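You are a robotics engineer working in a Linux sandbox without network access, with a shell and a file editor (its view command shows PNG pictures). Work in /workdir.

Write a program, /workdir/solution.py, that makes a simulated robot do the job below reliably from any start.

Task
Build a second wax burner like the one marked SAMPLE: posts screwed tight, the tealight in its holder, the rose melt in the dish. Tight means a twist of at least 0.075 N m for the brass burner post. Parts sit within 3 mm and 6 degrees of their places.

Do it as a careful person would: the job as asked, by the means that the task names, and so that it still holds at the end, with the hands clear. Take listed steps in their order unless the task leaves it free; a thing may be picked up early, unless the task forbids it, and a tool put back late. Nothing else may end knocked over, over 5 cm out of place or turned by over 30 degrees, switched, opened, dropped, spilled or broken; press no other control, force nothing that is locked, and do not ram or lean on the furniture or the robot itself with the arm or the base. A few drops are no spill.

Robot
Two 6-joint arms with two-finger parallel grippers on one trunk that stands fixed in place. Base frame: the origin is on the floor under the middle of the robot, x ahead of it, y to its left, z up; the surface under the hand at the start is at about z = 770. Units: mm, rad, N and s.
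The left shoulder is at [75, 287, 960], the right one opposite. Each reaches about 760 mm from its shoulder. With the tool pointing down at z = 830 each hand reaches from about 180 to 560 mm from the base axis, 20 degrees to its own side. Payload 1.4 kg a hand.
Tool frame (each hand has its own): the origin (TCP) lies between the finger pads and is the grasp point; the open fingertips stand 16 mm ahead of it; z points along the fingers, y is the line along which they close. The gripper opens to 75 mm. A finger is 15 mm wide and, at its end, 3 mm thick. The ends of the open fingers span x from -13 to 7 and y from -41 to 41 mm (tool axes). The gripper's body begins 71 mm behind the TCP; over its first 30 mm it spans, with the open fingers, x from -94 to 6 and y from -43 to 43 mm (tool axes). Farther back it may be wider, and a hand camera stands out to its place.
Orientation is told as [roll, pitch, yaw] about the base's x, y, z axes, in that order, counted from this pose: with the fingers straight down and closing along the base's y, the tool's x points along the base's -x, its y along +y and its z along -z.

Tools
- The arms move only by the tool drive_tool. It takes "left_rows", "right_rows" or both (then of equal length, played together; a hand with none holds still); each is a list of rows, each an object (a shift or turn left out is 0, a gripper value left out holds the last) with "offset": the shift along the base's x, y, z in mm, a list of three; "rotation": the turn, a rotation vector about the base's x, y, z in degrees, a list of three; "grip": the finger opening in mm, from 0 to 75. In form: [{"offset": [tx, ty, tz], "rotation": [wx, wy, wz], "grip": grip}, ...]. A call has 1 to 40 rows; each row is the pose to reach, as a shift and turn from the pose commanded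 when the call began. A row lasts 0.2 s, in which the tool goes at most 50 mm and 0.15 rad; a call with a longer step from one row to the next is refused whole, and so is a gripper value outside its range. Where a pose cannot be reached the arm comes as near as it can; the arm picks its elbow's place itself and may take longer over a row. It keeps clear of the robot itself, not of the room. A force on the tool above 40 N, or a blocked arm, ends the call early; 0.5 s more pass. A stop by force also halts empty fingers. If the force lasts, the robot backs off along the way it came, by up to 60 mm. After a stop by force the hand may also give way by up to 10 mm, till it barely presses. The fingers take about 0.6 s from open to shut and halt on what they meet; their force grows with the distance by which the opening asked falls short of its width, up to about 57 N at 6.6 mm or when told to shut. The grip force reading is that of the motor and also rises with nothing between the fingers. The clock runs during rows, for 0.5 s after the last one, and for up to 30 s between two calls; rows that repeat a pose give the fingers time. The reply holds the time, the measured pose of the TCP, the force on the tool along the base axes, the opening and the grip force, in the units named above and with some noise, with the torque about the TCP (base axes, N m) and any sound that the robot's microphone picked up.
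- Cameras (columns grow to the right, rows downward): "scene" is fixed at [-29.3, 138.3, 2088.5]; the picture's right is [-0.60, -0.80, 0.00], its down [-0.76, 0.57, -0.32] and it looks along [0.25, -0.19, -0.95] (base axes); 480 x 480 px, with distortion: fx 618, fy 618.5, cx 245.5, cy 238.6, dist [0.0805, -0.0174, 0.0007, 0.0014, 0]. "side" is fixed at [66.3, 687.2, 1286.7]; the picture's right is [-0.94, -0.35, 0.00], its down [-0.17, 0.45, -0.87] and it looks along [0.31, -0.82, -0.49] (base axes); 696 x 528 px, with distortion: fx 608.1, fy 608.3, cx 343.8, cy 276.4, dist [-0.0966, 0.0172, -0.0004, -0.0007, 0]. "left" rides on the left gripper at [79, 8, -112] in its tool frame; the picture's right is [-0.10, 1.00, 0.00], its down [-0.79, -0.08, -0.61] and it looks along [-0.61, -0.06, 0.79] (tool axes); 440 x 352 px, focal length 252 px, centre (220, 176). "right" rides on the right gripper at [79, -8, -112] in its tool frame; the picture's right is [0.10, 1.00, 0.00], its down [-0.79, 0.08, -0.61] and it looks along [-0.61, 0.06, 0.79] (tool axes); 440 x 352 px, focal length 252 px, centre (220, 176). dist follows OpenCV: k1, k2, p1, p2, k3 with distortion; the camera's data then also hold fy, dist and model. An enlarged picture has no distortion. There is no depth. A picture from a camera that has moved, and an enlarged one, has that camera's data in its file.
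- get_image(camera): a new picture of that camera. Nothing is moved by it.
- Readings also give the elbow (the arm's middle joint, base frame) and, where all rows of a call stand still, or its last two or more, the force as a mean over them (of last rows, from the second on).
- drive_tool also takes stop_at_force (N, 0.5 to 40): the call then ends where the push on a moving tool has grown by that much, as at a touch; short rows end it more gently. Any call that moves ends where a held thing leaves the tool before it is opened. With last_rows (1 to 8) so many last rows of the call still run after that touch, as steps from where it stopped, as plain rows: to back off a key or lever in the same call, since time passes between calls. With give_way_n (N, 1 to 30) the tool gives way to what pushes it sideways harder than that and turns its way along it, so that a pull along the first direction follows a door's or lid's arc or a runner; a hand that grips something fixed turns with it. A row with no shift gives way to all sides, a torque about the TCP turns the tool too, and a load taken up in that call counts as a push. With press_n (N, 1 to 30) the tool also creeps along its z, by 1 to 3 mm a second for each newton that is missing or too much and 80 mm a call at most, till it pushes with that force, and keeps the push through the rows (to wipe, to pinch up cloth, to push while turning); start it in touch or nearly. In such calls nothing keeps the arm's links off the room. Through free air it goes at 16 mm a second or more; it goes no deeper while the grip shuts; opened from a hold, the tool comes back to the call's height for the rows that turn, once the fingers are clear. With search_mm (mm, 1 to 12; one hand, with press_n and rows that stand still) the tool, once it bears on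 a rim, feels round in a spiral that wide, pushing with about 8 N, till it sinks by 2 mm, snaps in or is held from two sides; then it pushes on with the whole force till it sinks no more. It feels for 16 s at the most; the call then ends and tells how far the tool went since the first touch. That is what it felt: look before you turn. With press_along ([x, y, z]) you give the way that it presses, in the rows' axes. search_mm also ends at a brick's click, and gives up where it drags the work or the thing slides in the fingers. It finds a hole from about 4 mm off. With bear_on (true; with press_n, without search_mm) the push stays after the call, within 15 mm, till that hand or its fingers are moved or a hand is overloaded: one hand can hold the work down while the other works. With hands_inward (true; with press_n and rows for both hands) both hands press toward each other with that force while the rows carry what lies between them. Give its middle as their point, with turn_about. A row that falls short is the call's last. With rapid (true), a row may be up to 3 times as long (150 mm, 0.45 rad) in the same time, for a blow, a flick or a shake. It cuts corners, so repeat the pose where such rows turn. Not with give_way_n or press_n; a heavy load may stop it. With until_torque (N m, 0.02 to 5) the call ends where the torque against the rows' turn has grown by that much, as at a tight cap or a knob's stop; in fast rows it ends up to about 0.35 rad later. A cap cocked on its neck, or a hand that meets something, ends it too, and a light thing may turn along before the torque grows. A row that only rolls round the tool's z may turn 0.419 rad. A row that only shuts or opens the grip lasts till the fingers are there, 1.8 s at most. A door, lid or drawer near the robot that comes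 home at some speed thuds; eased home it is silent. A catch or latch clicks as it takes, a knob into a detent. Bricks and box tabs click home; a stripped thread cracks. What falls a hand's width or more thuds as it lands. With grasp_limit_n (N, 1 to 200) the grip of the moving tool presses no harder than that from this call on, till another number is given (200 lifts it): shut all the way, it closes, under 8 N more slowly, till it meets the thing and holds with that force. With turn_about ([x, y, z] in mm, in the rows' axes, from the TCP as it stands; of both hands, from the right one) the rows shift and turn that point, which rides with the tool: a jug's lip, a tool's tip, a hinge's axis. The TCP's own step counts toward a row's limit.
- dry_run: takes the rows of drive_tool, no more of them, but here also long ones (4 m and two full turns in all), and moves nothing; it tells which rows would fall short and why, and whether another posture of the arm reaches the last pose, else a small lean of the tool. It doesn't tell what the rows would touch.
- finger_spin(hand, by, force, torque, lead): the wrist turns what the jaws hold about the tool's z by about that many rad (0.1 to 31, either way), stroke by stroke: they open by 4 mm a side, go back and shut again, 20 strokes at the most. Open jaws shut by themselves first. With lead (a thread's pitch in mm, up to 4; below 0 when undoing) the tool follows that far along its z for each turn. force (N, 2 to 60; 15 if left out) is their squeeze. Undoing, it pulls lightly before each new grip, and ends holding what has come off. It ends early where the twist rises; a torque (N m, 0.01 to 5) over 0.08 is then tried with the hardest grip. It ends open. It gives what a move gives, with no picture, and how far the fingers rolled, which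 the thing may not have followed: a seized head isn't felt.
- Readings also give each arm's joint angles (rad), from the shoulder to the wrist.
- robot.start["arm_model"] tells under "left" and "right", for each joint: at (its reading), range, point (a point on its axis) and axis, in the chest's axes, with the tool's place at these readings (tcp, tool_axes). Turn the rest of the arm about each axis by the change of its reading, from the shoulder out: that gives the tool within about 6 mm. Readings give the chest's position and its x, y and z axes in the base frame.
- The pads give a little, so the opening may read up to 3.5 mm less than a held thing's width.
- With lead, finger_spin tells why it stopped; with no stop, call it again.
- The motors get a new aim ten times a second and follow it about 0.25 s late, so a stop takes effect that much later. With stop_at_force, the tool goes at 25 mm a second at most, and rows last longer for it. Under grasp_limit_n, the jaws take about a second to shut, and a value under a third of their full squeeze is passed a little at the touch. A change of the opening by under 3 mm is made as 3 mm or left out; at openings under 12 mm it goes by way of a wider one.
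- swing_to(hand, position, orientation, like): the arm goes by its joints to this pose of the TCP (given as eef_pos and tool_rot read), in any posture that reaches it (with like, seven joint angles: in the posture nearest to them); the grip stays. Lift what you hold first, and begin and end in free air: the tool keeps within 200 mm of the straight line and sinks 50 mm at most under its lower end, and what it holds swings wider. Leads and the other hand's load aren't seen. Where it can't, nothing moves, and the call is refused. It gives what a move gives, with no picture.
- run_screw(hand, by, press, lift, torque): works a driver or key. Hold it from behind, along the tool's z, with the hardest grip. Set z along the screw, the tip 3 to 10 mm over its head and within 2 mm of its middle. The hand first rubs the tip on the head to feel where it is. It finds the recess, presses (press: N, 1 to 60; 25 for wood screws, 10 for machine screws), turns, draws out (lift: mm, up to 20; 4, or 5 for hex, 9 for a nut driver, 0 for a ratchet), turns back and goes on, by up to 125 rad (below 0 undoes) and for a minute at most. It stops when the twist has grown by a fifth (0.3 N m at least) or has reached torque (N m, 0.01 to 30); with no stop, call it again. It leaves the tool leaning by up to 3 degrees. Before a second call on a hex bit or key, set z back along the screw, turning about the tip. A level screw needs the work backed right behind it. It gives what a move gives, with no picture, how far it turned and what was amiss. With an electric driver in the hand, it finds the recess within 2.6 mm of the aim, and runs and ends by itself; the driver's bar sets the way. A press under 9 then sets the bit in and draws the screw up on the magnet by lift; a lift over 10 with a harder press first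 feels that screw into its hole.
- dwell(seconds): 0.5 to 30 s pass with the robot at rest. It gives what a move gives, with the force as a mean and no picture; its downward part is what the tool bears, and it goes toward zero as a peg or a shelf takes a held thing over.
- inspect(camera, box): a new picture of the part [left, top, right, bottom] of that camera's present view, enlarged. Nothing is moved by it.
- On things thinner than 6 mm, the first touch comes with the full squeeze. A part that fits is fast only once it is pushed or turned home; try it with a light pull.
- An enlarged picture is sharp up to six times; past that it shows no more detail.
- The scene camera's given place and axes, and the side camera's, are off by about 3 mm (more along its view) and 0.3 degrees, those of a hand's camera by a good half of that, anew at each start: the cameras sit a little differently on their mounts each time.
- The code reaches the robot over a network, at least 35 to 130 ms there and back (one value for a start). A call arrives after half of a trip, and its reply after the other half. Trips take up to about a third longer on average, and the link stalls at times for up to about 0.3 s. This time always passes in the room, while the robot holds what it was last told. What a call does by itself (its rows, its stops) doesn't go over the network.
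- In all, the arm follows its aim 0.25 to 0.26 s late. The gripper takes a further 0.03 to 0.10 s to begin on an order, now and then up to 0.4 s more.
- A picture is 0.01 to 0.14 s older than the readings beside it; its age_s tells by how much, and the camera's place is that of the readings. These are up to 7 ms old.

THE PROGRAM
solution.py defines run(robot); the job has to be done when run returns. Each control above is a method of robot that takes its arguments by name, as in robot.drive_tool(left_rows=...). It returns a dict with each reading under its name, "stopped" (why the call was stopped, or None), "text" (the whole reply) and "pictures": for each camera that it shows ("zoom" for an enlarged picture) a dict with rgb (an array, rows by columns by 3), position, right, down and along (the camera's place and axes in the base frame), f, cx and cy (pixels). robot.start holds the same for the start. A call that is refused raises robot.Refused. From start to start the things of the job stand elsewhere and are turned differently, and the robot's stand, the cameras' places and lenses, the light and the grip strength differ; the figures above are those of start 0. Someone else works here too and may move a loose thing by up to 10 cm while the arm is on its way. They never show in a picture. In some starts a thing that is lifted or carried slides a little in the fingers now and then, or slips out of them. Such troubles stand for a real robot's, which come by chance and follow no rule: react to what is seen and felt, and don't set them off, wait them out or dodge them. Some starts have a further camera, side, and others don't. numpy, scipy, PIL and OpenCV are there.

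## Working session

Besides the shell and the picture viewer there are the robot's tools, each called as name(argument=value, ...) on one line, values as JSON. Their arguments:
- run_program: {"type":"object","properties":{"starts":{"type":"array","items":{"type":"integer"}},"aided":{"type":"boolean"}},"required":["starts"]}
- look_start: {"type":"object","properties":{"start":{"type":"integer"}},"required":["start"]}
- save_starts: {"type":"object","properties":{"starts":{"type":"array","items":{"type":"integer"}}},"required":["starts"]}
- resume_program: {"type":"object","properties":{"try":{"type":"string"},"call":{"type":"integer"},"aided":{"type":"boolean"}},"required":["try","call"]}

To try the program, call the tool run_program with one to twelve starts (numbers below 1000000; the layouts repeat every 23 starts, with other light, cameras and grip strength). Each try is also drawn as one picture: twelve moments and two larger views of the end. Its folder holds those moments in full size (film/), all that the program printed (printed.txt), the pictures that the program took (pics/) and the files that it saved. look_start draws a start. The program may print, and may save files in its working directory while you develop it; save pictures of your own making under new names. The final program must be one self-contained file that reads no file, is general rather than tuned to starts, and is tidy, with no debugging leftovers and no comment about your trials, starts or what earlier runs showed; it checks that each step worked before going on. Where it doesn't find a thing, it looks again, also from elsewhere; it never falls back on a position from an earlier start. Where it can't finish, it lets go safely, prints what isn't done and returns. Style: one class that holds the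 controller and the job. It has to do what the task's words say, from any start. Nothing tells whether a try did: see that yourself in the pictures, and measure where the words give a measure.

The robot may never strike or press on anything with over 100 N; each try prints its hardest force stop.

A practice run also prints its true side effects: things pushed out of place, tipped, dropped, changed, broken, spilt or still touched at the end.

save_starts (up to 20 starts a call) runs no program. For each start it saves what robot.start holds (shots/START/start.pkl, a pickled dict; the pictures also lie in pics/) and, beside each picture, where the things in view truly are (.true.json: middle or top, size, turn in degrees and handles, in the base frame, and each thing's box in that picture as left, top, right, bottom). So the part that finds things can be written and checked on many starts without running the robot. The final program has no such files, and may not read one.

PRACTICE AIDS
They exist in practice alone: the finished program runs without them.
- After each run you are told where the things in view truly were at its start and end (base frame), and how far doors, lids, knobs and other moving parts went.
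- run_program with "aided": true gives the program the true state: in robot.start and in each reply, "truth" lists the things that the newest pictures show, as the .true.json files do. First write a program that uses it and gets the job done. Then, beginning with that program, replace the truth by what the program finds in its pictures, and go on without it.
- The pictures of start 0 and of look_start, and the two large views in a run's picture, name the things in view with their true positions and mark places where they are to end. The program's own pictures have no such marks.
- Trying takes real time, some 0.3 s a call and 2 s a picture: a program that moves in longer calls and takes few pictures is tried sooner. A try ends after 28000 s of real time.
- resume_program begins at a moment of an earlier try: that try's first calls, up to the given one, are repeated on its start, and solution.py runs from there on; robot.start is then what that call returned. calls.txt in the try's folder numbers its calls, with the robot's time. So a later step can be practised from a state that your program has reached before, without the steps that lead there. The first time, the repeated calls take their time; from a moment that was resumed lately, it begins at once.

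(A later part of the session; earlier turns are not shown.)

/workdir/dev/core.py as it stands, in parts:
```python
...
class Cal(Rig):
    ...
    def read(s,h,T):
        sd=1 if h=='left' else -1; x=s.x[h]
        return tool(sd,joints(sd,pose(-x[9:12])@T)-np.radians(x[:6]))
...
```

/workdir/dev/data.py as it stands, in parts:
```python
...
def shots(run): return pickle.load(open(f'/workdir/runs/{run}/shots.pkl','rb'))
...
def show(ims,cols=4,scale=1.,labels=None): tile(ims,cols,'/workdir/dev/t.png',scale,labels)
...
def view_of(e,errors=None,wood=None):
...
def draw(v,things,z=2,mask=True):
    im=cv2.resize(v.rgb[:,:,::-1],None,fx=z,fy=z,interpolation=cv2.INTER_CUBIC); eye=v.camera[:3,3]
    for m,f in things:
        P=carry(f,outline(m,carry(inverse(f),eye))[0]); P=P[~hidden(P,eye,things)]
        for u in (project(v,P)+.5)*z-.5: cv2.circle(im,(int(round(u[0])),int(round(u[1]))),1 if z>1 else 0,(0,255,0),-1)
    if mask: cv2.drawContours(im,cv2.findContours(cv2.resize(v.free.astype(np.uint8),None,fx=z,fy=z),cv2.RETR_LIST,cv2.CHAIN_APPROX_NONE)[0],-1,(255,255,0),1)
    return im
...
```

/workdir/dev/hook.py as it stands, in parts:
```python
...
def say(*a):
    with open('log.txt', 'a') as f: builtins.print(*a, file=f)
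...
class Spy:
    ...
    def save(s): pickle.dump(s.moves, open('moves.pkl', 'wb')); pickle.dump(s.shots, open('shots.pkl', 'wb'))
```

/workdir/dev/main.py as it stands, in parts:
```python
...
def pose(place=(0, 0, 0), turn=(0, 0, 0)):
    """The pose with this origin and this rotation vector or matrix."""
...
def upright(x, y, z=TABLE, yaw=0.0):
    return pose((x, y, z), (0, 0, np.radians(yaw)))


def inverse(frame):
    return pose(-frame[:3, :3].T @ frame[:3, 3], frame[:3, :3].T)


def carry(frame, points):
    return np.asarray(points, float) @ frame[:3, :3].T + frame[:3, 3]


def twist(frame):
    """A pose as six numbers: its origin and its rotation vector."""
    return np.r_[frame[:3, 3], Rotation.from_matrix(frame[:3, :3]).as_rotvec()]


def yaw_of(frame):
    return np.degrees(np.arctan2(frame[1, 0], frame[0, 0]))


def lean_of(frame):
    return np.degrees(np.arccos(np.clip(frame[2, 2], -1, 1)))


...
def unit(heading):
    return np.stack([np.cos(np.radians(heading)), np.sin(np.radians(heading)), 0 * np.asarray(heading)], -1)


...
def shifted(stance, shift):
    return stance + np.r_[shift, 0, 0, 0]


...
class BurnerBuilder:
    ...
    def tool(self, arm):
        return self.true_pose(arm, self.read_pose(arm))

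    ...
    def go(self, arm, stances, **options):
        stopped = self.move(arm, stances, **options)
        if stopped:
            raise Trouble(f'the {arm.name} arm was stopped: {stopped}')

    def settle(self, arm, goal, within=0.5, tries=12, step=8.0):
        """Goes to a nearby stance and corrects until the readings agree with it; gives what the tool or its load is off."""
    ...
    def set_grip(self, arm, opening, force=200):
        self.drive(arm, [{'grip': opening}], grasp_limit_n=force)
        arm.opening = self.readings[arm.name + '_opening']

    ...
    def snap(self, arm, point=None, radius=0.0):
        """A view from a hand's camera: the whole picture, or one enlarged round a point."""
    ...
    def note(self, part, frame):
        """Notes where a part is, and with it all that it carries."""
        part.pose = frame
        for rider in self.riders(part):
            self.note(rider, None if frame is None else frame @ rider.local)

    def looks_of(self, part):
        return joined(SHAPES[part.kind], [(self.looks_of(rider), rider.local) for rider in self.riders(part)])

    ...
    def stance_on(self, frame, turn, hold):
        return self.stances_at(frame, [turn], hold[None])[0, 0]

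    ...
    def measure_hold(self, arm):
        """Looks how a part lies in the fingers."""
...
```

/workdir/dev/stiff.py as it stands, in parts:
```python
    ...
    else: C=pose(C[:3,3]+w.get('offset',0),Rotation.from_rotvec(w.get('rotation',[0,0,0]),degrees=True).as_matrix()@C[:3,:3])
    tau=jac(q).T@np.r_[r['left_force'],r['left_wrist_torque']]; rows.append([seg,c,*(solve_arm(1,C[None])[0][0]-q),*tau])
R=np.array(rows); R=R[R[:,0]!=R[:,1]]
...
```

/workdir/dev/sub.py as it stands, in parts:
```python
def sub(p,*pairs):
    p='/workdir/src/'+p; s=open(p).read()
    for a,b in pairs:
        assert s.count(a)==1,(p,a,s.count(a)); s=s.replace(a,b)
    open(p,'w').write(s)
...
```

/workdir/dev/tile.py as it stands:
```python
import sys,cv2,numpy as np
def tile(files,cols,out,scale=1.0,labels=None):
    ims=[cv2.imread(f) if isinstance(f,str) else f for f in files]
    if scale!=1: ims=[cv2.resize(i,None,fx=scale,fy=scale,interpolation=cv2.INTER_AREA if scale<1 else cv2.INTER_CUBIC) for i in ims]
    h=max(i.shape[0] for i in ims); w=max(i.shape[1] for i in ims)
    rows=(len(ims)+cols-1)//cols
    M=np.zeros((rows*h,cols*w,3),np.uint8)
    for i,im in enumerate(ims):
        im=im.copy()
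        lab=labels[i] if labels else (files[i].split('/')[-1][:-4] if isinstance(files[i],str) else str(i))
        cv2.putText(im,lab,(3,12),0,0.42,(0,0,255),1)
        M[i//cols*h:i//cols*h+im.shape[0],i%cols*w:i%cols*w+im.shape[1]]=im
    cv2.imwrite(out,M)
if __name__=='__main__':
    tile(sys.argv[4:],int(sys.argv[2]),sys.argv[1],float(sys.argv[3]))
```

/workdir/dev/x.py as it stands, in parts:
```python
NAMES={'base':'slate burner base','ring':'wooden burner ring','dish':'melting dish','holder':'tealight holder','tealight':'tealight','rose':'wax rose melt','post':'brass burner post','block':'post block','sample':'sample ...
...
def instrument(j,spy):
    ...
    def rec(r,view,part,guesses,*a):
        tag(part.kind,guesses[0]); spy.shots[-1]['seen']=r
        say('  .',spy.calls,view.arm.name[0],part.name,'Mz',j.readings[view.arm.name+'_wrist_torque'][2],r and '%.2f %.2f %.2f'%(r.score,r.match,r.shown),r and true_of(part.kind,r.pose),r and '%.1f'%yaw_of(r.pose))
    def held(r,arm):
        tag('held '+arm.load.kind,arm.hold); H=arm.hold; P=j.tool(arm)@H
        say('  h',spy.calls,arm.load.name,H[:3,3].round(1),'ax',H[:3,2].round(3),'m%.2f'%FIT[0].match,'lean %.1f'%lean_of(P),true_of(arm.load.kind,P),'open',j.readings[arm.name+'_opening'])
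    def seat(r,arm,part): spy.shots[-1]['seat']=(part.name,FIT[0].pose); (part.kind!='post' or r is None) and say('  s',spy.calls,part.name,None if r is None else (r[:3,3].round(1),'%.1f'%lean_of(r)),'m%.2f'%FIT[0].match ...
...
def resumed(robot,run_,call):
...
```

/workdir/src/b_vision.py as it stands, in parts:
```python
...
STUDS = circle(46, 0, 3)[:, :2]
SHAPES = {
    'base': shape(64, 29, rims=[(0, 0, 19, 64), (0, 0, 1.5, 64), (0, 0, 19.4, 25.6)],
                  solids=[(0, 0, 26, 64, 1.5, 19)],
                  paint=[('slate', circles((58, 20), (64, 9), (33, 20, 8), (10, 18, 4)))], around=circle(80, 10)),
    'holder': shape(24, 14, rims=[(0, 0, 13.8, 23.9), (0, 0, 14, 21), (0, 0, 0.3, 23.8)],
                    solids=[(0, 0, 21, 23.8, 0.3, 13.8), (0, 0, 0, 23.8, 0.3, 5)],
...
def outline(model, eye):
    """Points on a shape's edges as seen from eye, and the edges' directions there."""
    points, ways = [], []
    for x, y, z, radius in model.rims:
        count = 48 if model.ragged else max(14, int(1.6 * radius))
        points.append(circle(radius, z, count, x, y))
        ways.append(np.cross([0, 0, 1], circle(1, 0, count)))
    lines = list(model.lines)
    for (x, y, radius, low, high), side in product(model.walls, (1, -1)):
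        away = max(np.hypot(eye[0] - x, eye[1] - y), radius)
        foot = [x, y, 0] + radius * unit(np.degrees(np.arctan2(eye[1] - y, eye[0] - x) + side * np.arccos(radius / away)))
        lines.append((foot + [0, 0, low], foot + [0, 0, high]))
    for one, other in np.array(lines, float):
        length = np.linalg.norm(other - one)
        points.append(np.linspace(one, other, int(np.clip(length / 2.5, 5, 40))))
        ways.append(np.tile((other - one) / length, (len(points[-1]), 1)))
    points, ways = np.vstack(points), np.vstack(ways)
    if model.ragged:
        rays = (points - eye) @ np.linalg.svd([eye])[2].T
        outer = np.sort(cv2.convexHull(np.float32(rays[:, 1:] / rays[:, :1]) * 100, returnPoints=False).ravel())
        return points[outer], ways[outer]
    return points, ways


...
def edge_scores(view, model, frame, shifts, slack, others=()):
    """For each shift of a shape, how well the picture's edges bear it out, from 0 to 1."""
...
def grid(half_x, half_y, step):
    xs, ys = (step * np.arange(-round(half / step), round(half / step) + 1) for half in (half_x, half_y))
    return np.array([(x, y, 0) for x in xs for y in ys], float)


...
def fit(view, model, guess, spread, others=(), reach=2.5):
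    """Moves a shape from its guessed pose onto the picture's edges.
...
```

```bash
cd /workdir; cut -c1-260 runs/026_start3/log.txt | grep -v -E '^ +(~|h)' | head -30; ls -l --time-style=full-iso runs/014_*/log.txt runs/015_*/log.txt runs/022_*/log.txt; ls -ld --time-style=full-iso runs/014_* runs/022*; stat -c '%w %n' runs/014_* runs/022*; cat dev/peek.py dev/data.py dev/trace.py
```

```text
X 5 2.5 1.00 [-0.5  0.9 -0.9] ([395.0, 53.0, 847.0], [360.0, 24.0, 784.0], -175.0) [[1.2, 0.3, 5.2], [1.9, -0.1, 5.7], [1.2, 0.8, 6.4], [-0.7, -1.6, 6.8], [-0.6, 1.1, 7.3], [1.3, 0.0, 6.6], [-1.3, 0.5, 7.2], [0.3, 0.6, 7.2]]
X 8 2.5 0.12 [ 1.2  0.2 -0.2] ([396.0, 54.0, 1022.0], [369.0, 17.0, 784.0], -173.0) [[26.1, -7.7, 28.4], [-0.9, 1.2, 50.6], [-0.4, -0.6, 73.1], [1.1, 0.1, 94.5], [-1.7, -0.8, 115.6], [2.1, 0.8, 137.2], [0.3, -0.7, 159.5], [1.6, 1.7, 183.2]]
X 5 4 0.46 [0.8 0.2 0.1] ([406.0, 47.0, 842.0], [370.0, 18.0, 784.0], -172.0) [[1.4, -0.4, 0.2]]
X 8 4 0.11 [-1.3 -0.1  0.1] ([404.0, 47.0, 852.0], [371.0, 19.0, 784.0], -177.0) [[0.7, -0.5, 6.4], [0.8, -0.8, 7.2], [-0.7, -0.5, 9.3], [-1.6, 0.3, 8.6], [2.0, 1.8, 8.9], [1.1, -2.6, 9.7], [-1.4, 1.7, 9.7], [1.1, -0.1, 9.9]]
X 5 2.5 0.97 [-0.7  0.4 -0.5] ([409.0, 47.0, 842.0], [371.0, 21.0, 784.0], -175.0) [[3.5, 0.7, 0.9]]
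X 8 2.5 1.00 [ 0.4 -0.8 -0.2] ([405.0, 50.0, 851.0], [372.0, 22.0, 784.0], -173.0) [[1.5, 0.5, 5.4], [-0.7, 0.2, 5.0], [1.8, 0.2, 6.6], [-0.8, 0.1, 8.0], [-0.1, -0.1, 8.7], [0.4, 0.4, 9.4], [-0.7, -0.4, 10.3], [1.3, 0.4, 11.4]]
X 5 4 0.96 [-0.3 -0.9  0.6] ([407.0, 55.0, 842.0], [372.0, 25.0, 784.0], -170.0) [[1.6, 3.0, 0.6]]
X 8 4 0.14 [-0.4 -0.3  1.2] ([414.0, 57.0, 842.0], [379.0, 27.0, 785.0], -169.0) [[3.3, 6.5, -0.3]]
X 5 2.5 0.12 [0.7 1.  0.1] ([419.0, 54.0, 842.0], [382.0, 26.0, 784.0], -172.0) [[2.1, 4.3, 0.7]]
X 8 2.5 0.12 [-0.1 -1.   1.1] ([424.0, 53.0, 843.0], [388.0, 24.0, 785.0], -172.0) [[2.1, 1.1, 3.1], [4.0, 10.5, -0.2]]
X 5 4 0.14 [ 0.5 -0.8  0.3] ([416.0, 42.0, 847.0], [385.0, 16.0, 784.0], -180.0) [[4.7, -1.0, 5.7], [-1.6, 1.1, 5.0], [0.9, -0.3, 5.1], [-2.3, -0.9, 4.9], [2.6, 0.1, 5.2], [-0.2, 0.5, 5.2], [-0.5, 0.9, 5.2], [-2.0, -0.9, 4.9]]
X 8 4 0.94 [0.4 0.6 1. ] ([429.0, 45.0, 842.0], [390.0, 20.0, 785.0], -178.0) [[4.3, 4.3, -1.0]]
X 5 2.5 0.13 [-1.  -0.5 -0.1] ([420.0, 46.0, 1030.0], [392.0, 13.0, 784.0], -177.0) [[0.5, -1.2, 5.2], [24.7, -6.3, 32.4], [0.4, -1.7, 59.1], [-1.3, 0.3, 83.3], [1.4, 0.0, 108.2], [0.6, 0.1, 134.6], [1.5, -1.0, 161.2], [-1.0, 1.0, 189.0]]
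X 8 2.5 0.97 [-1.1 -0.2  0.8] ([431.0, 45.0, 842.0], [394.0, 17.0, 785.0], -172.0) [[0.9, -1.3, 3.6], [0.3, -0.6, 3.2], [1.5, 4.0, -0.8]]
X 5 4 0.12 [ 0.5 -0.4  0.8] ([433.0, 36.0, 843.0], [400.0, 5.0, 785.0], -167.0) [[1.2, 0.2, 4.2], [-0.4, -0.5, 2.8], [1.8, -0.2, 2.7], [-1.1, -0.9, 2.5], [-0.6, 0.5, 2.7], [1.4, -0.2, 2.3], [-0.9, 1.4, 2.3], [0.0, 0.2, 2.1]]
X 8 4 0.08 [0.  0.  0.6] ([429.0, 41.0, 998.0], [394.0, 9.0, 784.0], -179.0) [[-0.0, -0.5, 4.0], [1.6, -0.4, 3.4], [24.7, -7.6, 27.5], [0.4, 0.0, 52.9], [0.1, 0.1, 78.6], [1.3, 1.0, 106.0], [-0.4, 0.5, 132.2], [0.1, 0.8, 158.8]]
-rw-r--r-- 1 agent agent  2552 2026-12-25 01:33:49.638572844 +0000 runs/014_start101/log.txt
-rw-r--r-- 1 agent agent  2534 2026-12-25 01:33:49.998572857 +0000 runs/014_start102/log.txt
-rw-r--r-- 1 agent agent  2462 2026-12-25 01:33:43.982572637 +0000 runs/014_start105/log.txt
-rw-r--r-- 1 agent agent  2534 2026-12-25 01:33:53.162572972 +0000 runs/014_start106/log.txt
-rw-r--r-- 1 agent agent  2516 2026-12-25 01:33:59.586573207 +0000 runs/014_start115/log.txt
-rw-r--r-- 1 agent agent  2510 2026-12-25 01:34:14.582573755 +0000 runs/014_start120/log.txt
-rw-r--r-- 1 agent agent  1550 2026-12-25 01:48:55.982605970 +0000 runs/015_start122/log.txt
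-rw-r--r-- 1 agent agent   755 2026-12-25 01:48:00.949823027 +0000 runs/015_start128/log.txt
-rw-r--r-- 1 agent agent   451 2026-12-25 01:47:33.203422511 +0000 runs/015_start129/log.txt
-rw-r--r-- 1 agent agent  1203 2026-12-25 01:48:18.343707400 +0000 runs/015_start132/log.txt
-rw-r--r-- 1 agent agent  7478 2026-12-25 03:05:38.106774174 +0000 runs/022_start22/log.txt
-rw-r--r-- 1 agent agent 13940 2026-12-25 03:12:15.281135655 +0000 runs/022_start3/log.txt
drwxr-xr-x 4 agent agent 4096 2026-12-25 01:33:58.318573161 +0000 runs/014_start101
drwxr-xr-x 4 agent agent 4096 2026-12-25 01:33:58.958573184 +0000 runs/014_start102
drwxr-xr-x 4 agent agent 4096 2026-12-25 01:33:52.142572935 +0000 runs/014_start105
drwxr-xr-x 4 agent agent 4096 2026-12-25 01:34:02.230573304 +0000 runs/014_start106
drwxr-xr-x 4 agent agent 4096 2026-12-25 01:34:08.366573528 +0000 runs/014_start115
drwxr-xr-x 4 agent agent 4096 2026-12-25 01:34:21.590574011 +0000 runs/014_start120
drwxr-xr-x 4 agent agent 4096 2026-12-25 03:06:02.774775075 +0000 runs/022_start22
drwxr-xr-x 4 agent agent 4096 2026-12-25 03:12:36.086789451 +0000 runs/022_start3
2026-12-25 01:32:28.674569884 +0000 runs/014_start101
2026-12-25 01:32:28.886569892 +0000 runs/014_start102
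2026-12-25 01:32:34.750570107 +0000 runs/014_start105
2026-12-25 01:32:50.046570666 +0000 runs/014_start106
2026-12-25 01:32:34.570570100 +0000 runs/014_start115
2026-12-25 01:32:54.406570825 +0000 runs/014_start120
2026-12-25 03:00:32.526763005 +0000 runs/022_start22
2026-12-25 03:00:32.218762994 +0000 runs/022_start3
from data import *
run=sys.argv[1]; calls=[int(c) for c in sys.argv[2:]]
L=shots(run); ims=[]; lab=[]
for e in L:
    if e['call'] in calls:
        a=e['arm']; v=view_of(e,wood=np.median(a.woods,0) if a.woods else None); things=[]
        s=e.get('seen'); tag=e['tag']
        if tag.startswith('held'): things=[(SHAPES[tag[5:]],v.tool@e['guess'])]
        elif s: things=[(SHAPES[tag],s.pose)]
        elif e.get('guess') is not None: things=[(SHAPES[tag],e['guess'])]
        im=draw(v,things,1); ims.append(cv2.resize(im,(440,352))); lab.append(f"{e['call']} {tag} {'%.2f'%s.score if s else ''}")
        if os.environ.get('T'): print(e['call'],[(t['name'][-8:],t['centre']) for t in e['truth'] if os.environ['T'] in t['name']])
show(ims,min(3,len(ims)),1.,lab)
import pickle,glob,sys,os,numpy as np,cv2
sys.path.append('/workdir/dev')
from tile import tile
np.set_printoptions(precision=2,suppress=True,linewidth=170)
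def shots(run): return pickle.load(open(f'/workdir/runs/{run}/shots.pkl','rb'))
def bgr(e): return e['pic']['rgb'][:,:,::-1].copy()
def show(ims,cols=4,scale=1.,labels=None): tile(ims,cols,'/workdir/dev/t.png',scale,labels)
import main as M
from main import *
def start_of(run): return int(run.split('start')[1])
def view_of(e,errors=None,wood=None):
    arm=Record(**vars(e['arm']))
    if errors is not None:
        arm.errors=errors
    j=BurnerBuilder.__new__(BurnerBuilder)
    read=j.camera_of(e['pic'])@inverse(arm.mount); tool=j.true_pose(arm,read)
    v=make_view(e['pic'],tool@arm.eye,tool,arm.opening); v.tool=tool; v.read=read; v.arm=arm; v.rgb=e['pic']['rgb']
    v.wood=wood if wood is not None else arm.wood if getattr(arm,'wood',None) is not None else wood_tone(v)
    return v
NAMES={'base':'slate burner base','ring':'wooden burner ring','dish':'melting dish','holder':'tealight holder','tealight':'tealight','rose':'wax rose melt','post':'brass burner post','block':'post block','sample':'sample wax burner'}
def truths(L):
    out={}
    for e in L:
        for t in e['truth'] or []:
            for k,n in NAMES.items():
                if t['name']==n: out.setdefault(k,{})[tuple(t['centre'])]=upright(*t['centre'][:2],t['foot_top_z'][0],t['yaw']+(90 if k in('base','ring','sample') else 0))
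    return {k:list(v.values()) for k,v in out.items()}
def draw(v,things,z=2,mask=True):
    im=cv2.resize(v.rgb[:,:,::-1],None,fx=z,fy=z,interpolation=cv2.INTER_CUBIC); eye=v.camera[:3,3]
    for m,f in things:
        P=carry(f,outline(m,carry(inverse(f),eye))[0]); P=P[~hidden(P,eye,things)]
        for u in (project(v,P)+.5)*z-.5: cv2.circle(im,(int(round(u[0])),int(round(u[1]))),1 if z>1 else 0,(0,255,0),-1)
    if mask: cv2.drawContours(im,cv2.findContours(cv2.resize(v.free.astype(np.uint8),None,fx=z,fy=z),cv2.RETR_LIST,cv2.CHAIN_APPROX_NONE)[0],-1,(255,255,0),1)
    return im
RUNS=sorted(os.path.basename(p) for p in glob.glob('/workdir/runs/014_*'))
def replay(e):
    """a builder and a view as they were at a shot"""
    j=BurnerBuilder.__new__(BurnerBuilder); j.parts={n:Record(**vars(p)) for n,p in e['parts'].items()}
    for p in j.parts.values(): p.carrier=p.carrier and j.parts[p.carrier]
    j.base=j.parts['base']; a=e['arm']; v=view_of(e,wood=np.median(a.woods,0) if a.woods else None); v.arm.load=v.arm.load and j.parts[v.arm.load]
    return j,v
def shot(L,c): return [e for e in L if e['call']==c][0]
from data import *
M_=pickle.load(open(f'/workdir/runs/{sys.argv[1]}/moves.pkl','rb')); a,b=map(int,sys.argv[2:4]); last={}; cmd={}
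j=BurnerBuilder.__new__(BurnerBuilder)
for c,k,r in M_:
    h='left' if 'left_rows' in k else 'right'; rows=k[h+'_rows']; j.readings=r; arm=Record(name=h,side=SIDES[h]); T=j.read_pose(arm); q=np.degrees(r[h+'_joint angles'])
    if h in last and a<=c<=b:
        w=rows[-1]; T0,q0=last[h]; A=pose(T0[:3,3]+w.get('offset',0),Rotation.from_rotvec(w.get('rotation',[0,0,0]),degrees=True).as_matrix()@T0[:3,:3])
        dq=np.degrees(solve_arm(arm.side,A[None])[0][0]-solve_arm(arm.side,T0[None])[0][0]); mq=np.degrees(solve_arm(arm.side,T[None])[0][0]-solve_arm(arm.side,T0[None])[0][0])
        print(c,len(rows),np.round(w.get('offset',[0,0,0]),1),(T-T0)[:3,3].round(1),dq.round(2),mq.round(2),w.get('grip',''))
    last[h]=T,q
```

```bash
cd /workdir/dev; cat > ins_body.py <<'EOF'
def run(robot):
    j,spy=resumed(robot,'022_start3',235); arm=j.arms[0]; stud=upright(398.7,52.6,770)
    try:
        j.set_grip(arm,0,200)
        H=j.tool(arm)@arm.hold; yaw=yaw_of(H)
        G=lambda: j.stance_on(upright(*stud[:2,3],794),yaw,arm.hold)
        j.settle(arm,shifted(G(),(0,0,19)),1.5); j.measure_hold(arm)
        j.settle(arm,shifted(G(),(0,0,19)),1.5)
        v=j.snap(arm,stud[:3,3]+[0,0,30],30); m=SHAPES['stud']; S=grid(6,6,.4)
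        stud=pose(S[np.argmax(edge_scores(v,m,stud,S,.25))])@stud; f=fit(v,m,stud,(1,1,.01,.01,.01,.01),[],1); stud=f.pose
        say('stud',stud[:3,3],f.match,'base',j.base.pose[:3,3])
        goal=G(); ahead,across=unit(goal[3]),unit(goal[3]+90); foot=arm.hold[:3,3]
        loc=lambda d:np.round([d@ahead,d@across,d[2]],2)
        for n,(a,c) in enumerate([(1,3)]*4+[(1.5,3.5),(1,3),(0.5,2.5),(1,3),(2,3),(1,4)]):
            aim=shifted(goal,a*ahead+c*across)
            j.go(arm,[shifted(aim,(0,0,16)),shifted(aim,[0,0,24]+9*across),shifted(aim,(0,0,15))],step=4,in_touch=True)
            j.go(arm,[shifted(aim,(0,0,9))],step=2,in_touch=True)
            air=carry(j.tool(arm),foot)-[*stud[:2,3],794]
            j.go(arm,[shifted(aim,(0,0,-1))],step=2,in_touch=True)
            rd=carry(j.tool(arm),foot)-[*stud[:2,3],794]
            v=j.snap(arm,stud[:3,3]+[0,0,30],30); P=v.tool@arm.hold; P[2,3]=799
            p=fit(v,SHAPES['post'],P,(2,2,.01,1.5,1.5,.01),[],3)
            s=fit(v,m,stud,(1,1,.01,.01,.01,.01),[(SHAPES['post'],p.pose)],1.5)
            spy.shots[-1]['things']=[('post',p.pose),('stud',s.pose)]
            say(spy.calls,(a,c),'air',loc(air),'read',loc(rd),'foot',loc(p.pose[:3,3]-stud[:3,3]),'%.2f'%p.match,'stud',loc(s.pose[:3,3]-stud[:3,3]),'%.2f %.2f'%(s.match,s.shown),'miss',loc(p.pose[:3,3]-s.pose[:3,3])[:2],'lean',loc(p.pose[:3,2]*57)[:2],j.readings['left_force'])
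            if rd[2]<2.5: break
    except Exception: say(traceback.format_exc())
    spy.save()
EOF
./mkx ins
cat > pk.py <<'EOF'
from data import *
run=sys.argv[1]; calls=[int(c) for c in sys.argv[2:]]
L=shots(run); ims=[]; lab=[]
for e in L:
    if e['call'] in calls or (not calls and 'things' in e):
        a=e['arm']; v=view_of(e,wood=np.median(a.woods,0) if a.woods else None)
        im=draw(v,[(SHAPES[k],f) for k,f in e.get('things',[])],1,False); ims.append(cv2.resize(im,(440,352))); lab.append(str(e['call']))
show(ims[:6],min(3,len(ims)),1.,lab[:6])
EOF
```

```text
1616 solution.py
```

resume_program(try="022_start3", call=235, aided=true)

```text
start 3: the program ran to its end; ended at 395 s after 25 calls; force stops 0; side effects: burner post0 is still touched; picture: runs/027_start3/film.png
truly, at the start (base frame, mm): slate burner base middle [405.0, 9.0, 784.0], turned 179.0 degrees; tealight holder middle [547.0, 82.0, 777.0], turned 133.0 degrees; tealight middle [339.0, -244.0, 778.0], turned 130.0 degrees; wooden burner ring middle [462.0, -147.0, 776.0], turned -90.0 degrees; melting dish middle [336.0, 205.0, 782.0], turned 60.0 degrees; wax rose melt middle [472.0, 370.0, 787.0], turned -90.0 degrees; brass burner post middle [446.0, 248.0, 824.0], turned -88.0 degrees; brass burner post middle [449.0, 193.0, 824.0], turned -88.0 degrees; brass burner post middle [451.0, 138.0, 824.0], turned -88.0 degrees; post block middle [449.0, 193.0, 781.0], turned -88.0 degrees; small candle box middle [618.0, 280.0, 1147.0], turned -85.0 degrees; small candle box middle [628.0, 190.0, 1147.0], turned -95.0 degrees; small candle box middle [618.0, 90.0, 1147.0], turned -92.0 degrees; small candle box middle [628.0, 370.0, 1147.0], turned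 -90.0 degrees; sample wax burner middle [632.0, -180.0, 846.0], turned -90.0 degrees; top hutch drawer middle [427.0, -250.0, 604.0], slid to 0.0 (shut 0.0, open 368.0)
truly, at the end (base frame, mm): slate burner base middle [360.0, 24.0, 784.0], turned -175.0 degrees; tealight holder middle [360.0, 24.0, 793.0], turned 87.0 degrees; tealight middle [339.0, -244.0, 778.0], turned 130.0 degrees; wooden burner ring middle [462.0, -147.0, 776.0], turned -90.0 degrees; melting dish middle [336.0, 205.0, 782.0], turned 60.0 degrees; wax rose melt middle [472.0, 370.0, 787.0], turned -90.0 degrees; brass burner post middle [399.0, 52.0, 846.0], turned -109.0 degrees; brass burner post middle [447.0, 193.0, 824.0], turned -87.0 degrees; brass burner post middle [451.0, 138.0, 824.0], turned -87.0 degrees; post block middle [447.0, 193.0, 781.0], turned -87.0 degrees; measuring jug middle [414.0, -533.0, 830.0], turned 70.0 degrees; sample wax burner middle [632.0, -180.0, 846.0], turned -90.0 degrees; small candle box middle [618.0, 90.0, 1147.0], turned -92.0 degrees; small candle box middle [628.0, 190.0, 1147.0], turned -95.0 degrees; top hutch drawer middle [427.0, -250.0, 604.0], slid to 0.0 (shut 0.0, open 368.0); small candle box middle [618.0, 280.0, 1147.0], turned -85.0 degrees
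truly, parts that move: top hutch drawer slides from 0 (shut) to 368 (open) mm: 0 at the start, 0 to 0 on the way, 0 at the end
```

```bash
cd /workdir/dev; cut -c1-260 ../runs/027_start3/log.txt; python3 pk.py 027_start3
```

```text
  ~ 4 z877 [-0.1 -0.8  1.5] [4.0, -2.5, -1.9]
  h 5 post 3 [30.3 -0.2 55.9] ax [-0.5   0.   -0.87] m0.88 lean 0.2 [ 1.8 -0.2 -0.6] open 13.7
  ~ 6 z877 [ 0.1 -0.8  0.4] [-0.1, -0.2, -0.9]
stud [398.8   52.37 770.  ] 1.0 base [361.5   26.82 770.79]
11 (1, 3) air [ 0.9   2.13 11.05] read [1.87 1.8  3.01] foot [-1.33  2.46 28.97] 1.00 stud [-0.31  0.5  -0.  ] 0.83 0.34 miss [-1.02  1.96] lean [ 0.13 -0.1 ] [0.3, -0.3, 0.7]
15 (1, 3) air [ 0.63  2.45 10.86] read [1.64 2.25 3.4 ] foot [-1.68  2.93 28.99] 1.00 stud [-0.58  0.16 -0.  ] 1.00 0.31 miss [-1.09  2.77] lean [ 0.25 -0.21] [0.4, 0.0, 2.9]
19 (1, 3) air [ 1.96  2.14 11.13] read [2.39 2.08 3.7 ] foot [-0.46  2.83 28.99] 1.00 stud [-0.3  -0.27 -0.  ] 0.92 0.38 miss [-0.16  3.09] lean [ 0.19 -0.16] [2.0, -0.3, 1.7]
23 (1, 3) air [ 1.16  1.59 11.35] read [2.31 1.71 2.4 ] foot [ 0.48  1.89 28.99] 0.83 stud [-0.39  0.57 -0.  ] 0.69 0.41 miss [0.87 1.32] lean [-0.36  0.02] [-1.9, 1.4, 1.4]
```

View /workdir/dev/t.png

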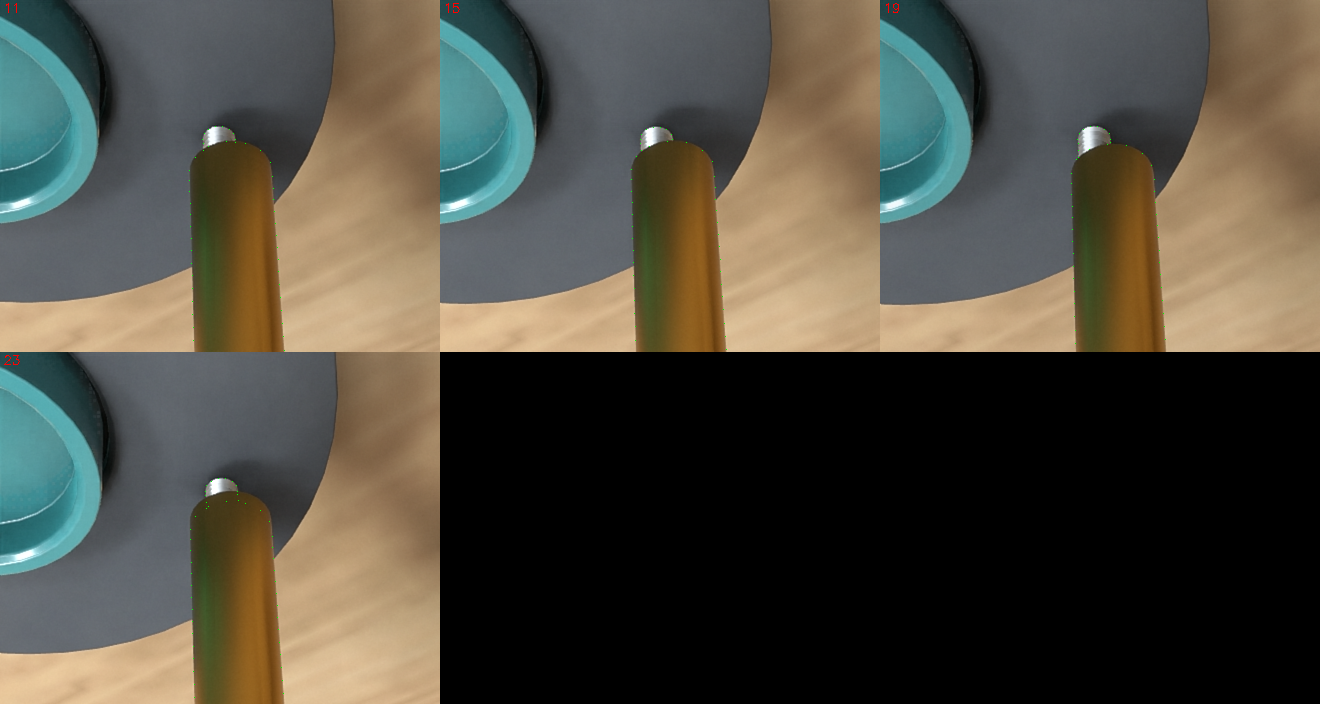

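```bash
cd /workdir/dev; cat sub.py; python3 - <<'EOF'
from sub import *
sub('b_vision.py',("max(14, int(1.6 * radius))","max(24, int(1.6 * radius))"))
EOF
cat > ins_body.py <<'EOF'
def find_stud(self, view, stud, reach):
    covers = self.covers(view, self.base)
    self.note(self.base, fit(view, self.looks_of(self.base), self.base.pose, (2, 2, 0.3, 0.1, 0.1, 0.01), covers, 4).pose)
    guess = self.base.pose @ upright(*stud, 0)
    if reach:
        shifts = grid(reach, reach, 0.4)
        guess = pose(shifts[np.argmax(edge_scores(view, SHAPES['stud'], guess, shifts, 0.25, covers))]) @ guess
    seen = fit(view, SHAPES['stud'], guess, (0.7, 0.7, 0.01, 0.01, 0.01, 0.01), covers, 1.2)
    if seen.match > 0.6:
        x, y, _ = carry(inverse(self.base.pose), seen.pose[:3, 3])
        self.note(self.base, self.base.pose @ pose(turn=(0, 0, np.arctan2(y, x) - np.arctan2(stud[1], stud[0]))))
        return seen.pose, seen.match
    return self.base.pose @ upright(*stud, 0), seen.match
def thread_on(self, arm, goal, stud, R, spy):
    aim = shifted(goal, 1.5 * unit(goal[3])); ahead,across=unit(goal[3]),unit(goal[3]+90); loc=lambda d:np.round([d@ahead,d@across,d[2]],1).tolist()
    out=[]
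    for attempt in range(10):
        sway = R * np.sin(np.linspace(0, np.pi, 24))[:, None] * unit(60.0 * np.arange(24)) + np.outer(np.linspace(8, -3, 24), [0, 0, 1])
        self.go(arm, [shifted(aim, (0, 0, 13))] * 2 + [shifted(aim, s) for s in sway], in_touch=True)
        view = self.snap(arm, carry(self.base.pose, (*stud, 30)), 32)
        seen = fit(view, SHAPES['post'], view.tool @ arm.hold, (1, 1, 3, 1, 2, .01), [], 3); arm.hold = inverse(view.tool) @ seen.pose
        S, m = find_stud(self, view, stud, 0)
        spy.shots[-1]['things']=[('post',seen.pose),('stud',S)]
        top, foot = carry(S, (0, 0, 28.6)), seen.pose[:3, 3]
        ray = (foot - view.camera[:3, 3]) / (foot[2] - view.camera[2, 3])
        miss = foot - top - ray * (foot - top)[2]
        z=min([t for t in spy.truth if t['name']==NAMES['post']],key=lambda t:t['centre'][1])['centre'][2]-842
        out.append('%s r%.1f t%d m%.1f'%(loc(miss)[:2],(foot-top)[2]+4.6,z,m))
        if np.linalg.norm((miss - 4.6 * ray)[:2]) < 1.3: return True, aim, out+[str(loc(4.6*ray)[:2])]
        aim = shifted(aim, -miss * (0.6 if attempt else 1))
    return False, aim, out
def run(robot):
    j,spy=resumed(robot,'022_start3',235); arm=j.arms[0]
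    try:
        j.set_grip(arm,0,200)
        stud=min(STUDS,key=lambda s:np.linalg.norm(carry(j.base.pose,(*s,0))[:2]-[398.7,52.6]))
        H=j.tool(arm)@arm.hold; yaw=yaw_of(H)
        G=lambda: j.stance_on(upright(*carry(j.base.pose,(*stud,24)),yaw),yaw*0,arm.hold)
        for n in range(15):
            j.settle(arm,shifted(G(),(0,0,19)),1.5); j.measure_hold(arm)
            S,m=find_stud(j,j.snap(arm,carry(j.base.pose,(*stud,30)),32),stud,5)
            j.settle(arm,shifted(G(),(0,0,13)),1.0)
            R=(0,2,4)[n%3]; ok,aim,out=thread_on(j,arm,G(),stud,R,spy)
            say('X',R,ok,'%.2f'%m,'lean %.1f'%lean_of(j.tool(arm)@arm.hold),*out)
            for k in range(4):
                j.go(arm,[shifted(aim,3*unit(60*i)+[0,0,i*.6]) for i in range(30)],step=20,in_touch=True)
                if carry(j.tool(arm),arm.hold[:3,3])[2]>803: break
            else: say('stuck'); break
    except Exception: say(traceback.format_exc())
    spy.save()
EOF
./mkx ins
```

```text
def sub(p,*pairs):
    p='/workdir/src/'+p; s=open(p).read()
    for a,b in pairs:
        assert s.count(a)==1,(p,a,s.count(a)); s=s.replace(a,b)
    open(p,'w').write(s)
def swap(p,a,b,new):
    """replaces from the start of a to the start of b"""
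    p='/workdir/src/'+p; s=open(p).read(); assert s.count(a)==1,(a,s.count(a)); i=s.index(a); j=s.index(b,i) if b else len(s)
    open(p,'w').write(s[:i]+new+s[j:])
1638 solution.py
```

resume_program(try="022_start3", call=235, aided=true)

```text
start 3: the program ran to its end; ended at 768 s after 156 calls; force stops 0; side effects: burner post0 is still touched; picture: runs/028_start3/film.png
truly, at the start (base frame, mm): slate burner base middle [405.0, 9.0, 784.0], turned 179.0 degrees; tealight holder middle [547.0, 82.0, 777.0], turned 133.0 degrees; tealight middle [339.0, -244.0, 778.0], turned 130.0 degrees; wooden burner ring middle [462.0, -147.0, 776.0], turned -90.0 degrees; melting dish middle [336.0, 205.0, 782.0], turned 60.0 degrees; wax rose melt middle [472.0, 370.0, 787.0], turned -90.0 degrees; brass burner post middle [446.0, 248.0, 824.0], turned -88.0 degrees; brass burner post middle [449.0, 193.0, 824.0], turned -88.0 degrees; brass burner post middle [451.0, 138.0, 824.0], turned -88.0 degrees; post block middle [449.0, 193.0, 781.0], turned -88.0 degrees; small candle box middle [618.0, 280.0, 1147.0], turned -85.0 degrees; small candle box middle [628.0, 190.0, 1147.0], turned -95.0 degrees; small candle box middle [618.0, 90.0, 1147.0], turned -92.0 degrees; small candle box middle [628.0, 370.0, 1147.0], turned -90.0 degrees; sample wax burner middle [632.0, -180.0, 846.0], turned -90.0 degrees; top hutch drawer middle [427.0, -250.0, 604.0], slid to 0.0 (shut 0.0, open 368.0)
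truly, at the end (base frame, mm): slate burner base middle [359.0, 44.0, 787.0], turned -159.0 degrees; tealight holder middle [360.0, 43.0, 796.0], turned 103.0 degrees; tealight middle [339.0, -244.0, 778.0], turned 130.0 degrees; wooden burner ring middle [462.0, -147.0, 776.0], turned -90.0 degrees; melting dish middle [336.0, 205.0, 782.0], turned 60.0 degrees; wax rose melt middle [472.0, 370.0, 787.0], turned -90.0 degrees; brass burner post middle [390.0, 78.0, 845.0], turned -107.0 degrees; brass burner post middle [447.0, 193.0, 824.0], turned -87.0 degrees; brass burner post middle [451.0, 138.0, 824.0], turned -87.0 degrees; post block middle [447.0, 193.0, 781.0], turned -87.0 degrees; measuring jug middle [414.0, -533.0, 830.0], turned 70.0 degrees; sample wax burner middle [632.0, -180.0, 846.0], turned -90.0 degrees; small candle box middle [618.0, 90.0, 1147.0], turned -92.0 degrees; small candle box middle [628.0, 190.0, 1147.0], turned -95.0 degrees; top hutch drawer middle [427.0, -250.0, 604.0], slid to 0.0 (shut 0.0, open 368.0); small candle box middle [618.0, 280.0, 1147.0], turned -85.0 degrees
truly, parts that move: top hutch drawer slides from 0 (shut) to 368 (open) mm: 0 at the start, 0 to 0 on the way, 0 at the end
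```

```bash
cd /workdir/dev; grep -v -E '^ +(~)' ../runs/028_start3/log.txt | cut -c1-330
```

```text
  h 6 post 3 [30.2 -0.2 56.1] ax [-0.49  0.   -0.87] m0.85 lean 0.1 [ 2.4 -0.1 -1.4] open 13.7
X 0 False 0.97 lean 0.5 [-1.1, 1.3] r1.5 t4 m1.0 [1.8, -0.1] r3.0 t5 m1.0 [-1.7, -0.1] r1.5 t3 m1.0 [0.5, -0.3] r2.5 t4 m1.0 [-0.5, -0.3] r2.1 t4 m1.0 [-2.8, 0.0] r0.5 t2 m1.0 [3.1, -0.4] r3.2 t5 m1.0 [2.1, -0.3] r3.2 t5 m1.0 [-1.2, 0.0] r2.1 t4 m1.0 [-1.2, 0.1] r1.8 t3 m1.0
  h 32 post 3 [31.2 -0.2 54.1] ax [-0.54  0.   -0.84] m0.82 lean 2.4 [ 4.1  1.1 -0.4] open 13.7
X 2 True 1.00 lean 0.6 [-1.2, 1.4] r2.5 t4 m1.0 [2.2, 0.8] r3.5 t5 m1.0 [-6.8, 0.9] r-2.4 t1 m0.0 [-6.1, 0.6] r-1.6 t0 m0.0 [-5.1, 0.4]
  h 47 post 3 [32.4 -0.3 53.3] ax [-0.56  0.01 -0.83] m0.89 lean 2.9 [ 4.1  0.8 -0.2] open 13.7
X 4 True 0.97 lean 0.7 [5.1, 1.4] r3.9 t5 m0.9 [-7.2, 0.8] r-2.0 t1 m0.0 [-7.9, 1.0] r-1.6 t0 m0.0 [-2.3, 1.2] r-1.1 t1 m0.2 [-4.3, -0.4] r-1.4 t1 m0.0 [-5.4, 0.3]
  h 63 post 3 [34.3 -0.5 52.1] ax [-0.6   0.01 -0.8 ] m0.93 lean 3.5 [3.4 0.9 0.2] open 13.7
X 0 True 0.99 lean 2.7 [2.2, 1.7] r3.6 t5 m1.0 [-7.1, 0.5] r-2.2 t1 m0.0 [-6.0, 0.4]
  h 77 post 3 [35.6 -0.3 53.2] ax [-0.58  0.   -0.82] m0.79 lean 0.4 [ 2.5  2.  -1.6] open 13.7
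X 2 True 0.99 lean 0.2 [-0.8, -2.6] r2.5 t5 m1.0 [-4.1, 0.1] r0.3 t2 m1.0 [-5.9, 0.5] r-1.1 t1 m0.0 [-5.6, 0.4]
  h 92 post 3 [35.2 -0.2 53.1] ax [-0.58  0.   -0.81] m0.78 lean 0.5 [ 2.3  0.3 -0.8] open 13.7
X 4 True 0.96 lean 0.6 [-1.0, 0.7] r1.9 t4 m1.0 [-0.4, 0.6] r2.4 t4 m1.0 [3.8, 1.4] r3.6 t5 m1.0 [-4.5, 0.3] r0.9 t2 m1.0 [-6.1, 0.3] r-1.2 t0 m0.0 [-5.7, 0.4]
  h 108 post 3 [35.4 -0.2 52.8] ax [-0.59 -0.   -0.81] m0.81 lean 0.4 [ 3.   1.6 -0.8] open 13.7
X 0 False 0.97 lean 0.5 [-1.2, 1.3] r2.0 t4 m1.0 [-0.6, 0.9] r2.3 t4 m1.0 [-1.4, 0.8] r2.4 t4 m1.0 [-1.0, 0.4] r2.4 t4 m1.0 [0.8, 0.3] r3.2 t4 m1.0 [1.4, 0.1] r3.5 t5 m1.0 [-0.7, -0.3] r2.6 t4 m1.0 [-0.2, -0.2] r2.8 t4 m1.0 [0.2, -0.3] r2.9 t4 m1.0 [1.2, -0.2] r3.4 t5 m1.0
  h 139 post 3 [36.2 -0.  50.5] ax [-0.64 -0.01 -0.77] m0.82 lean 3.0 [ 3.4  0.9 -0.2] open 13.7
X 2 True 0.98 lean 3.0 [-0.1, 0.5] r3.5 t4 m1.0 [5.1, 0.8] r4.4 t5 m1.0 [-7.4, 0.5] r-2.1 t0 m0.0 [-6.4, 0.5]
stuck
```

```bash
cd /workdir/dev; python3 - <<'EOF'
s=open('ins_body.py').read()
i=s.index('def thread_on'); 
s=s[:i]+'''def thread_on(self, arm, yaw, stud, R, TW, DEEP, spy):
    out=[]; correction=np.zeros(3); G=lambda t=0: self.stance_on(upright(*carry(self.base.pose,(*stud,24)),yaw),t,arm.hold)
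    goal=G(); ahead,across=unit(goal[3]),unit(goal[3]+90); loc=lambda d:np.round([d@ahead,d@across,d[2]],1).tolist()
    for attempt in range(8):
        N=30; env=np.minimum(1,2*np.sin(np.linspace(0, np.pi, N)))
        sway = R * env[:, None] * unit(60.0 * np.arange(N)) + np.outer(np.interp(np.arange(N),[0,8,N-6],[8,2,-DEEP]), [0, 0, 1]) + correction
        tw = TW * env * np.sin(np.arange(N)*2*np.pi/8) * (np.arange(N)>=8)
        self.go(arm, [shifted(G(), correction+(0, 0, 13))] * 2 + [shifted(G(t), s) for s,t in zip(sway,tw)], in_touch=True)
        view = self.snap(arm, carry(self.base.pose, (*stud, 30)), 32)
        seen = fit(view, SHAPES['post'], view.tool @ arm.hold, (1, 1, 3, 1, 2, .01), [], 3); hold=arm.hold; arm.hold = inverse(view.tool) @ seen.pose
        S, m = find_stud(self, view, stud, 0); turned=np.degrees(twist(inverse(hold)@arm.hold)[4]); arm.hold=hold
        spy.shots[-1]['things']=[('post',seen.pose),('stud',S)]
        top, foot = carry(S, (0, 0, 28.6)), seen.pose[:3, 3]
        ray = (foot - view.camera[:3, 3]) / (foot[2] - view.camera[2, 3])
        miss = foot - top - ray * (foot - top)[2]
        z=min([t for t in spy.truth if t['name']==NAMES['post']],key=lambda t:t['centre'][1])['centre'][2]-842
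        sunk = miss[:2] @ ray[:2] / (ray[:2] @ ray[:2]); aside=np.linalg.norm((miss-sunk*ray)[:2])
        out.append('%s s%.1f r%.1f t%d %.1f°'%(loc(miss)[:2],sunk,(foot-top)[2]+4.6,z,turned))
        if sunk>3.8 and aside<1.2: return True, correction, out
        if aside>0.8 or sunk<0.5: correction = correction - miss * (0.6 if attempt else 0.8)
    return False, correction, out
def run(robot):
    j,spy=resumed(robot,'022_start3',235); arm=j.arms[0]
    try:
        j.set_grip(arm,0,200)
        stud=min(STUDS,key=lambda s:np.linalg.norm(carry(j.base.pose,(*s,0))[:2]-[398.7,52.6]))
        H=j.tool(arm)@arm.hold; yaw=yaw_of(H)
        G=lambda t=0: j.stance_on(upright(*carry(j.base.pose,(*stud,24)),yaw),t,arm.hold)
        for n in range(16):
            j.settle(arm,shifted(G(),(0,0,19)),1.5); j.measure_hold(arm)
            S,m=find_stud(j,j.snap(arm,carry(j.base.pose,(*stud,30)),32),stud,5)
            j.settle(arm,shifted(G(),(0,0,13)),1.0)
            R,TW,DEEP=((2.5,0,7),(0,6,7),(2,6,5),(3.5,0,5))[n%4]; ok,cor,out=thread_on(j,arm,yaw,stud,R,TW,DEEP,spy)
            say('X',R,TW,DEEP,ok,'%.2f'%m,'lean %.1f'%lean_of(j.tool(arm)@arm.hold),*out)
            for k in range(4):
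                j.go(arm,[shifted(G(4+6*np.sin(i*np.pi/4)),cor+2*unit(60*i)+[0,0,i*.45]) for i in range(36)],step=20,in_touch=True)
                if carry(j.tool(arm),arm.hold[:3,3])[2]>803: break
            else: say('stuck'); break
    except Exception: say(traceback.format_exc())
    spy.save()
'''
open('ins_body.py','w').write(s)
EOF
./mkx ins
```

```text
1641 solution.py
```

resume_program(try="022_start3", call=235, aided=true)

```text
start 3: the program ran to its end; ended at 1194 s after 302 calls; force stops 0; side effects: burner post0 is still touched; picture: runs/029_start3/film.png
truly, at the start (base frame, mm): slate burner base middle [405.0, 9.0, 784.0], turned 179.0 degrees; tealight holder middle [547.0, 82.0, 777.0], turned 133.0 degrees; tealight middle [339.0, -244.0, 778.0], turned 130.0 degrees; wooden burner ring middle [462.0, -147.0, 776.0], turned -90.0 degrees; melting dish middle [336.0, 205.0, 782.0], turned 60.0 degrees; wax rose melt middle [472.0, 370.0, 787.0], turned -90.0 degrees; brass burner post middle [446.0, 248.0, 824.0], turned -88.0 degrees; brass burner post middle [449.0, 193.0, 824.0], turned -88.0 degrees; brass burner post middle [451.0, 138.0, 824.0], turned -88.0 degrees; post block middle [449.0, 193.0, 781.0], turned -88.0 degrees; small candle box middle [618.0, 280.0, 1147.0], turned -85.0 degrees; small candle box middle [628.0, 190.0, 1147.0], turned -95.0 degrees; small candle box middle [618.0, 90.0, 1147.0], turned -92.0 degrees; small candle box middle [628.0, 370.0, 1147.0], turned -90.0 degrees; sample wax burner middle [632.0, -180.0, 846.0], turned -90.0 degrees; top hutch drawer middle [427.0, -250.0, 604.0], slid to 0.0 (shut 0.0, open 368.0)
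truly, at the end (base frame, mm): slate burner base middle [350.0, 44.0, 784.0], turned -126.0 degrees; tealight holder middle [351.0, 44.0, 793.0], turned 135.0 degrees; tealight middle [339.0, -244.0, 778.0], turned 130.0 degrees; wooden burner ring middle [462.0, -147.0, 776.0], turned -90.0 degrees; melting dish middle [336.0, 205.0, 782.0], turned 60.0 degrees; wax rose melt middle [472.0, 370.0, 787.0], turned -90.0 degrees; brass burner post middle [372.0, 78.0, 861.0], turned -98.0 degrees; brass burner post middle [447.0, 193.0, 824.0], turned -87.0 degrees; brass burner post middle [451.0, 138.0, 824.0], turned -87.0 degrees; post block middle [447.0, 193.0, 781.0], turned -87.0 degrees; measuring jug middle [414.0, -533.0, 830.0], turned 70.0 degrees; small candle box middle [618.0, 90.0, 1147.0], turned -92.0 degrees; sample wax burner middle [632.0, -180.0, 846.0], turned -90.0 degrees; small candle box middle [628.0, 190.0, 1147.0], turned -95.0 degrees; small candle box middle [618.0, 280.0, 1147.0], turned -85.0 degrees; top hutch drawer middle [427.0, -250.0, 604.0], slid to 0.0 (shut 0.0, open 368.0)
truly, parts that move: top hutch drawer slides from 0 (shut) to 368 (open) mm: 0 at the start, 0 to 0 on the way, 0 at the end
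```

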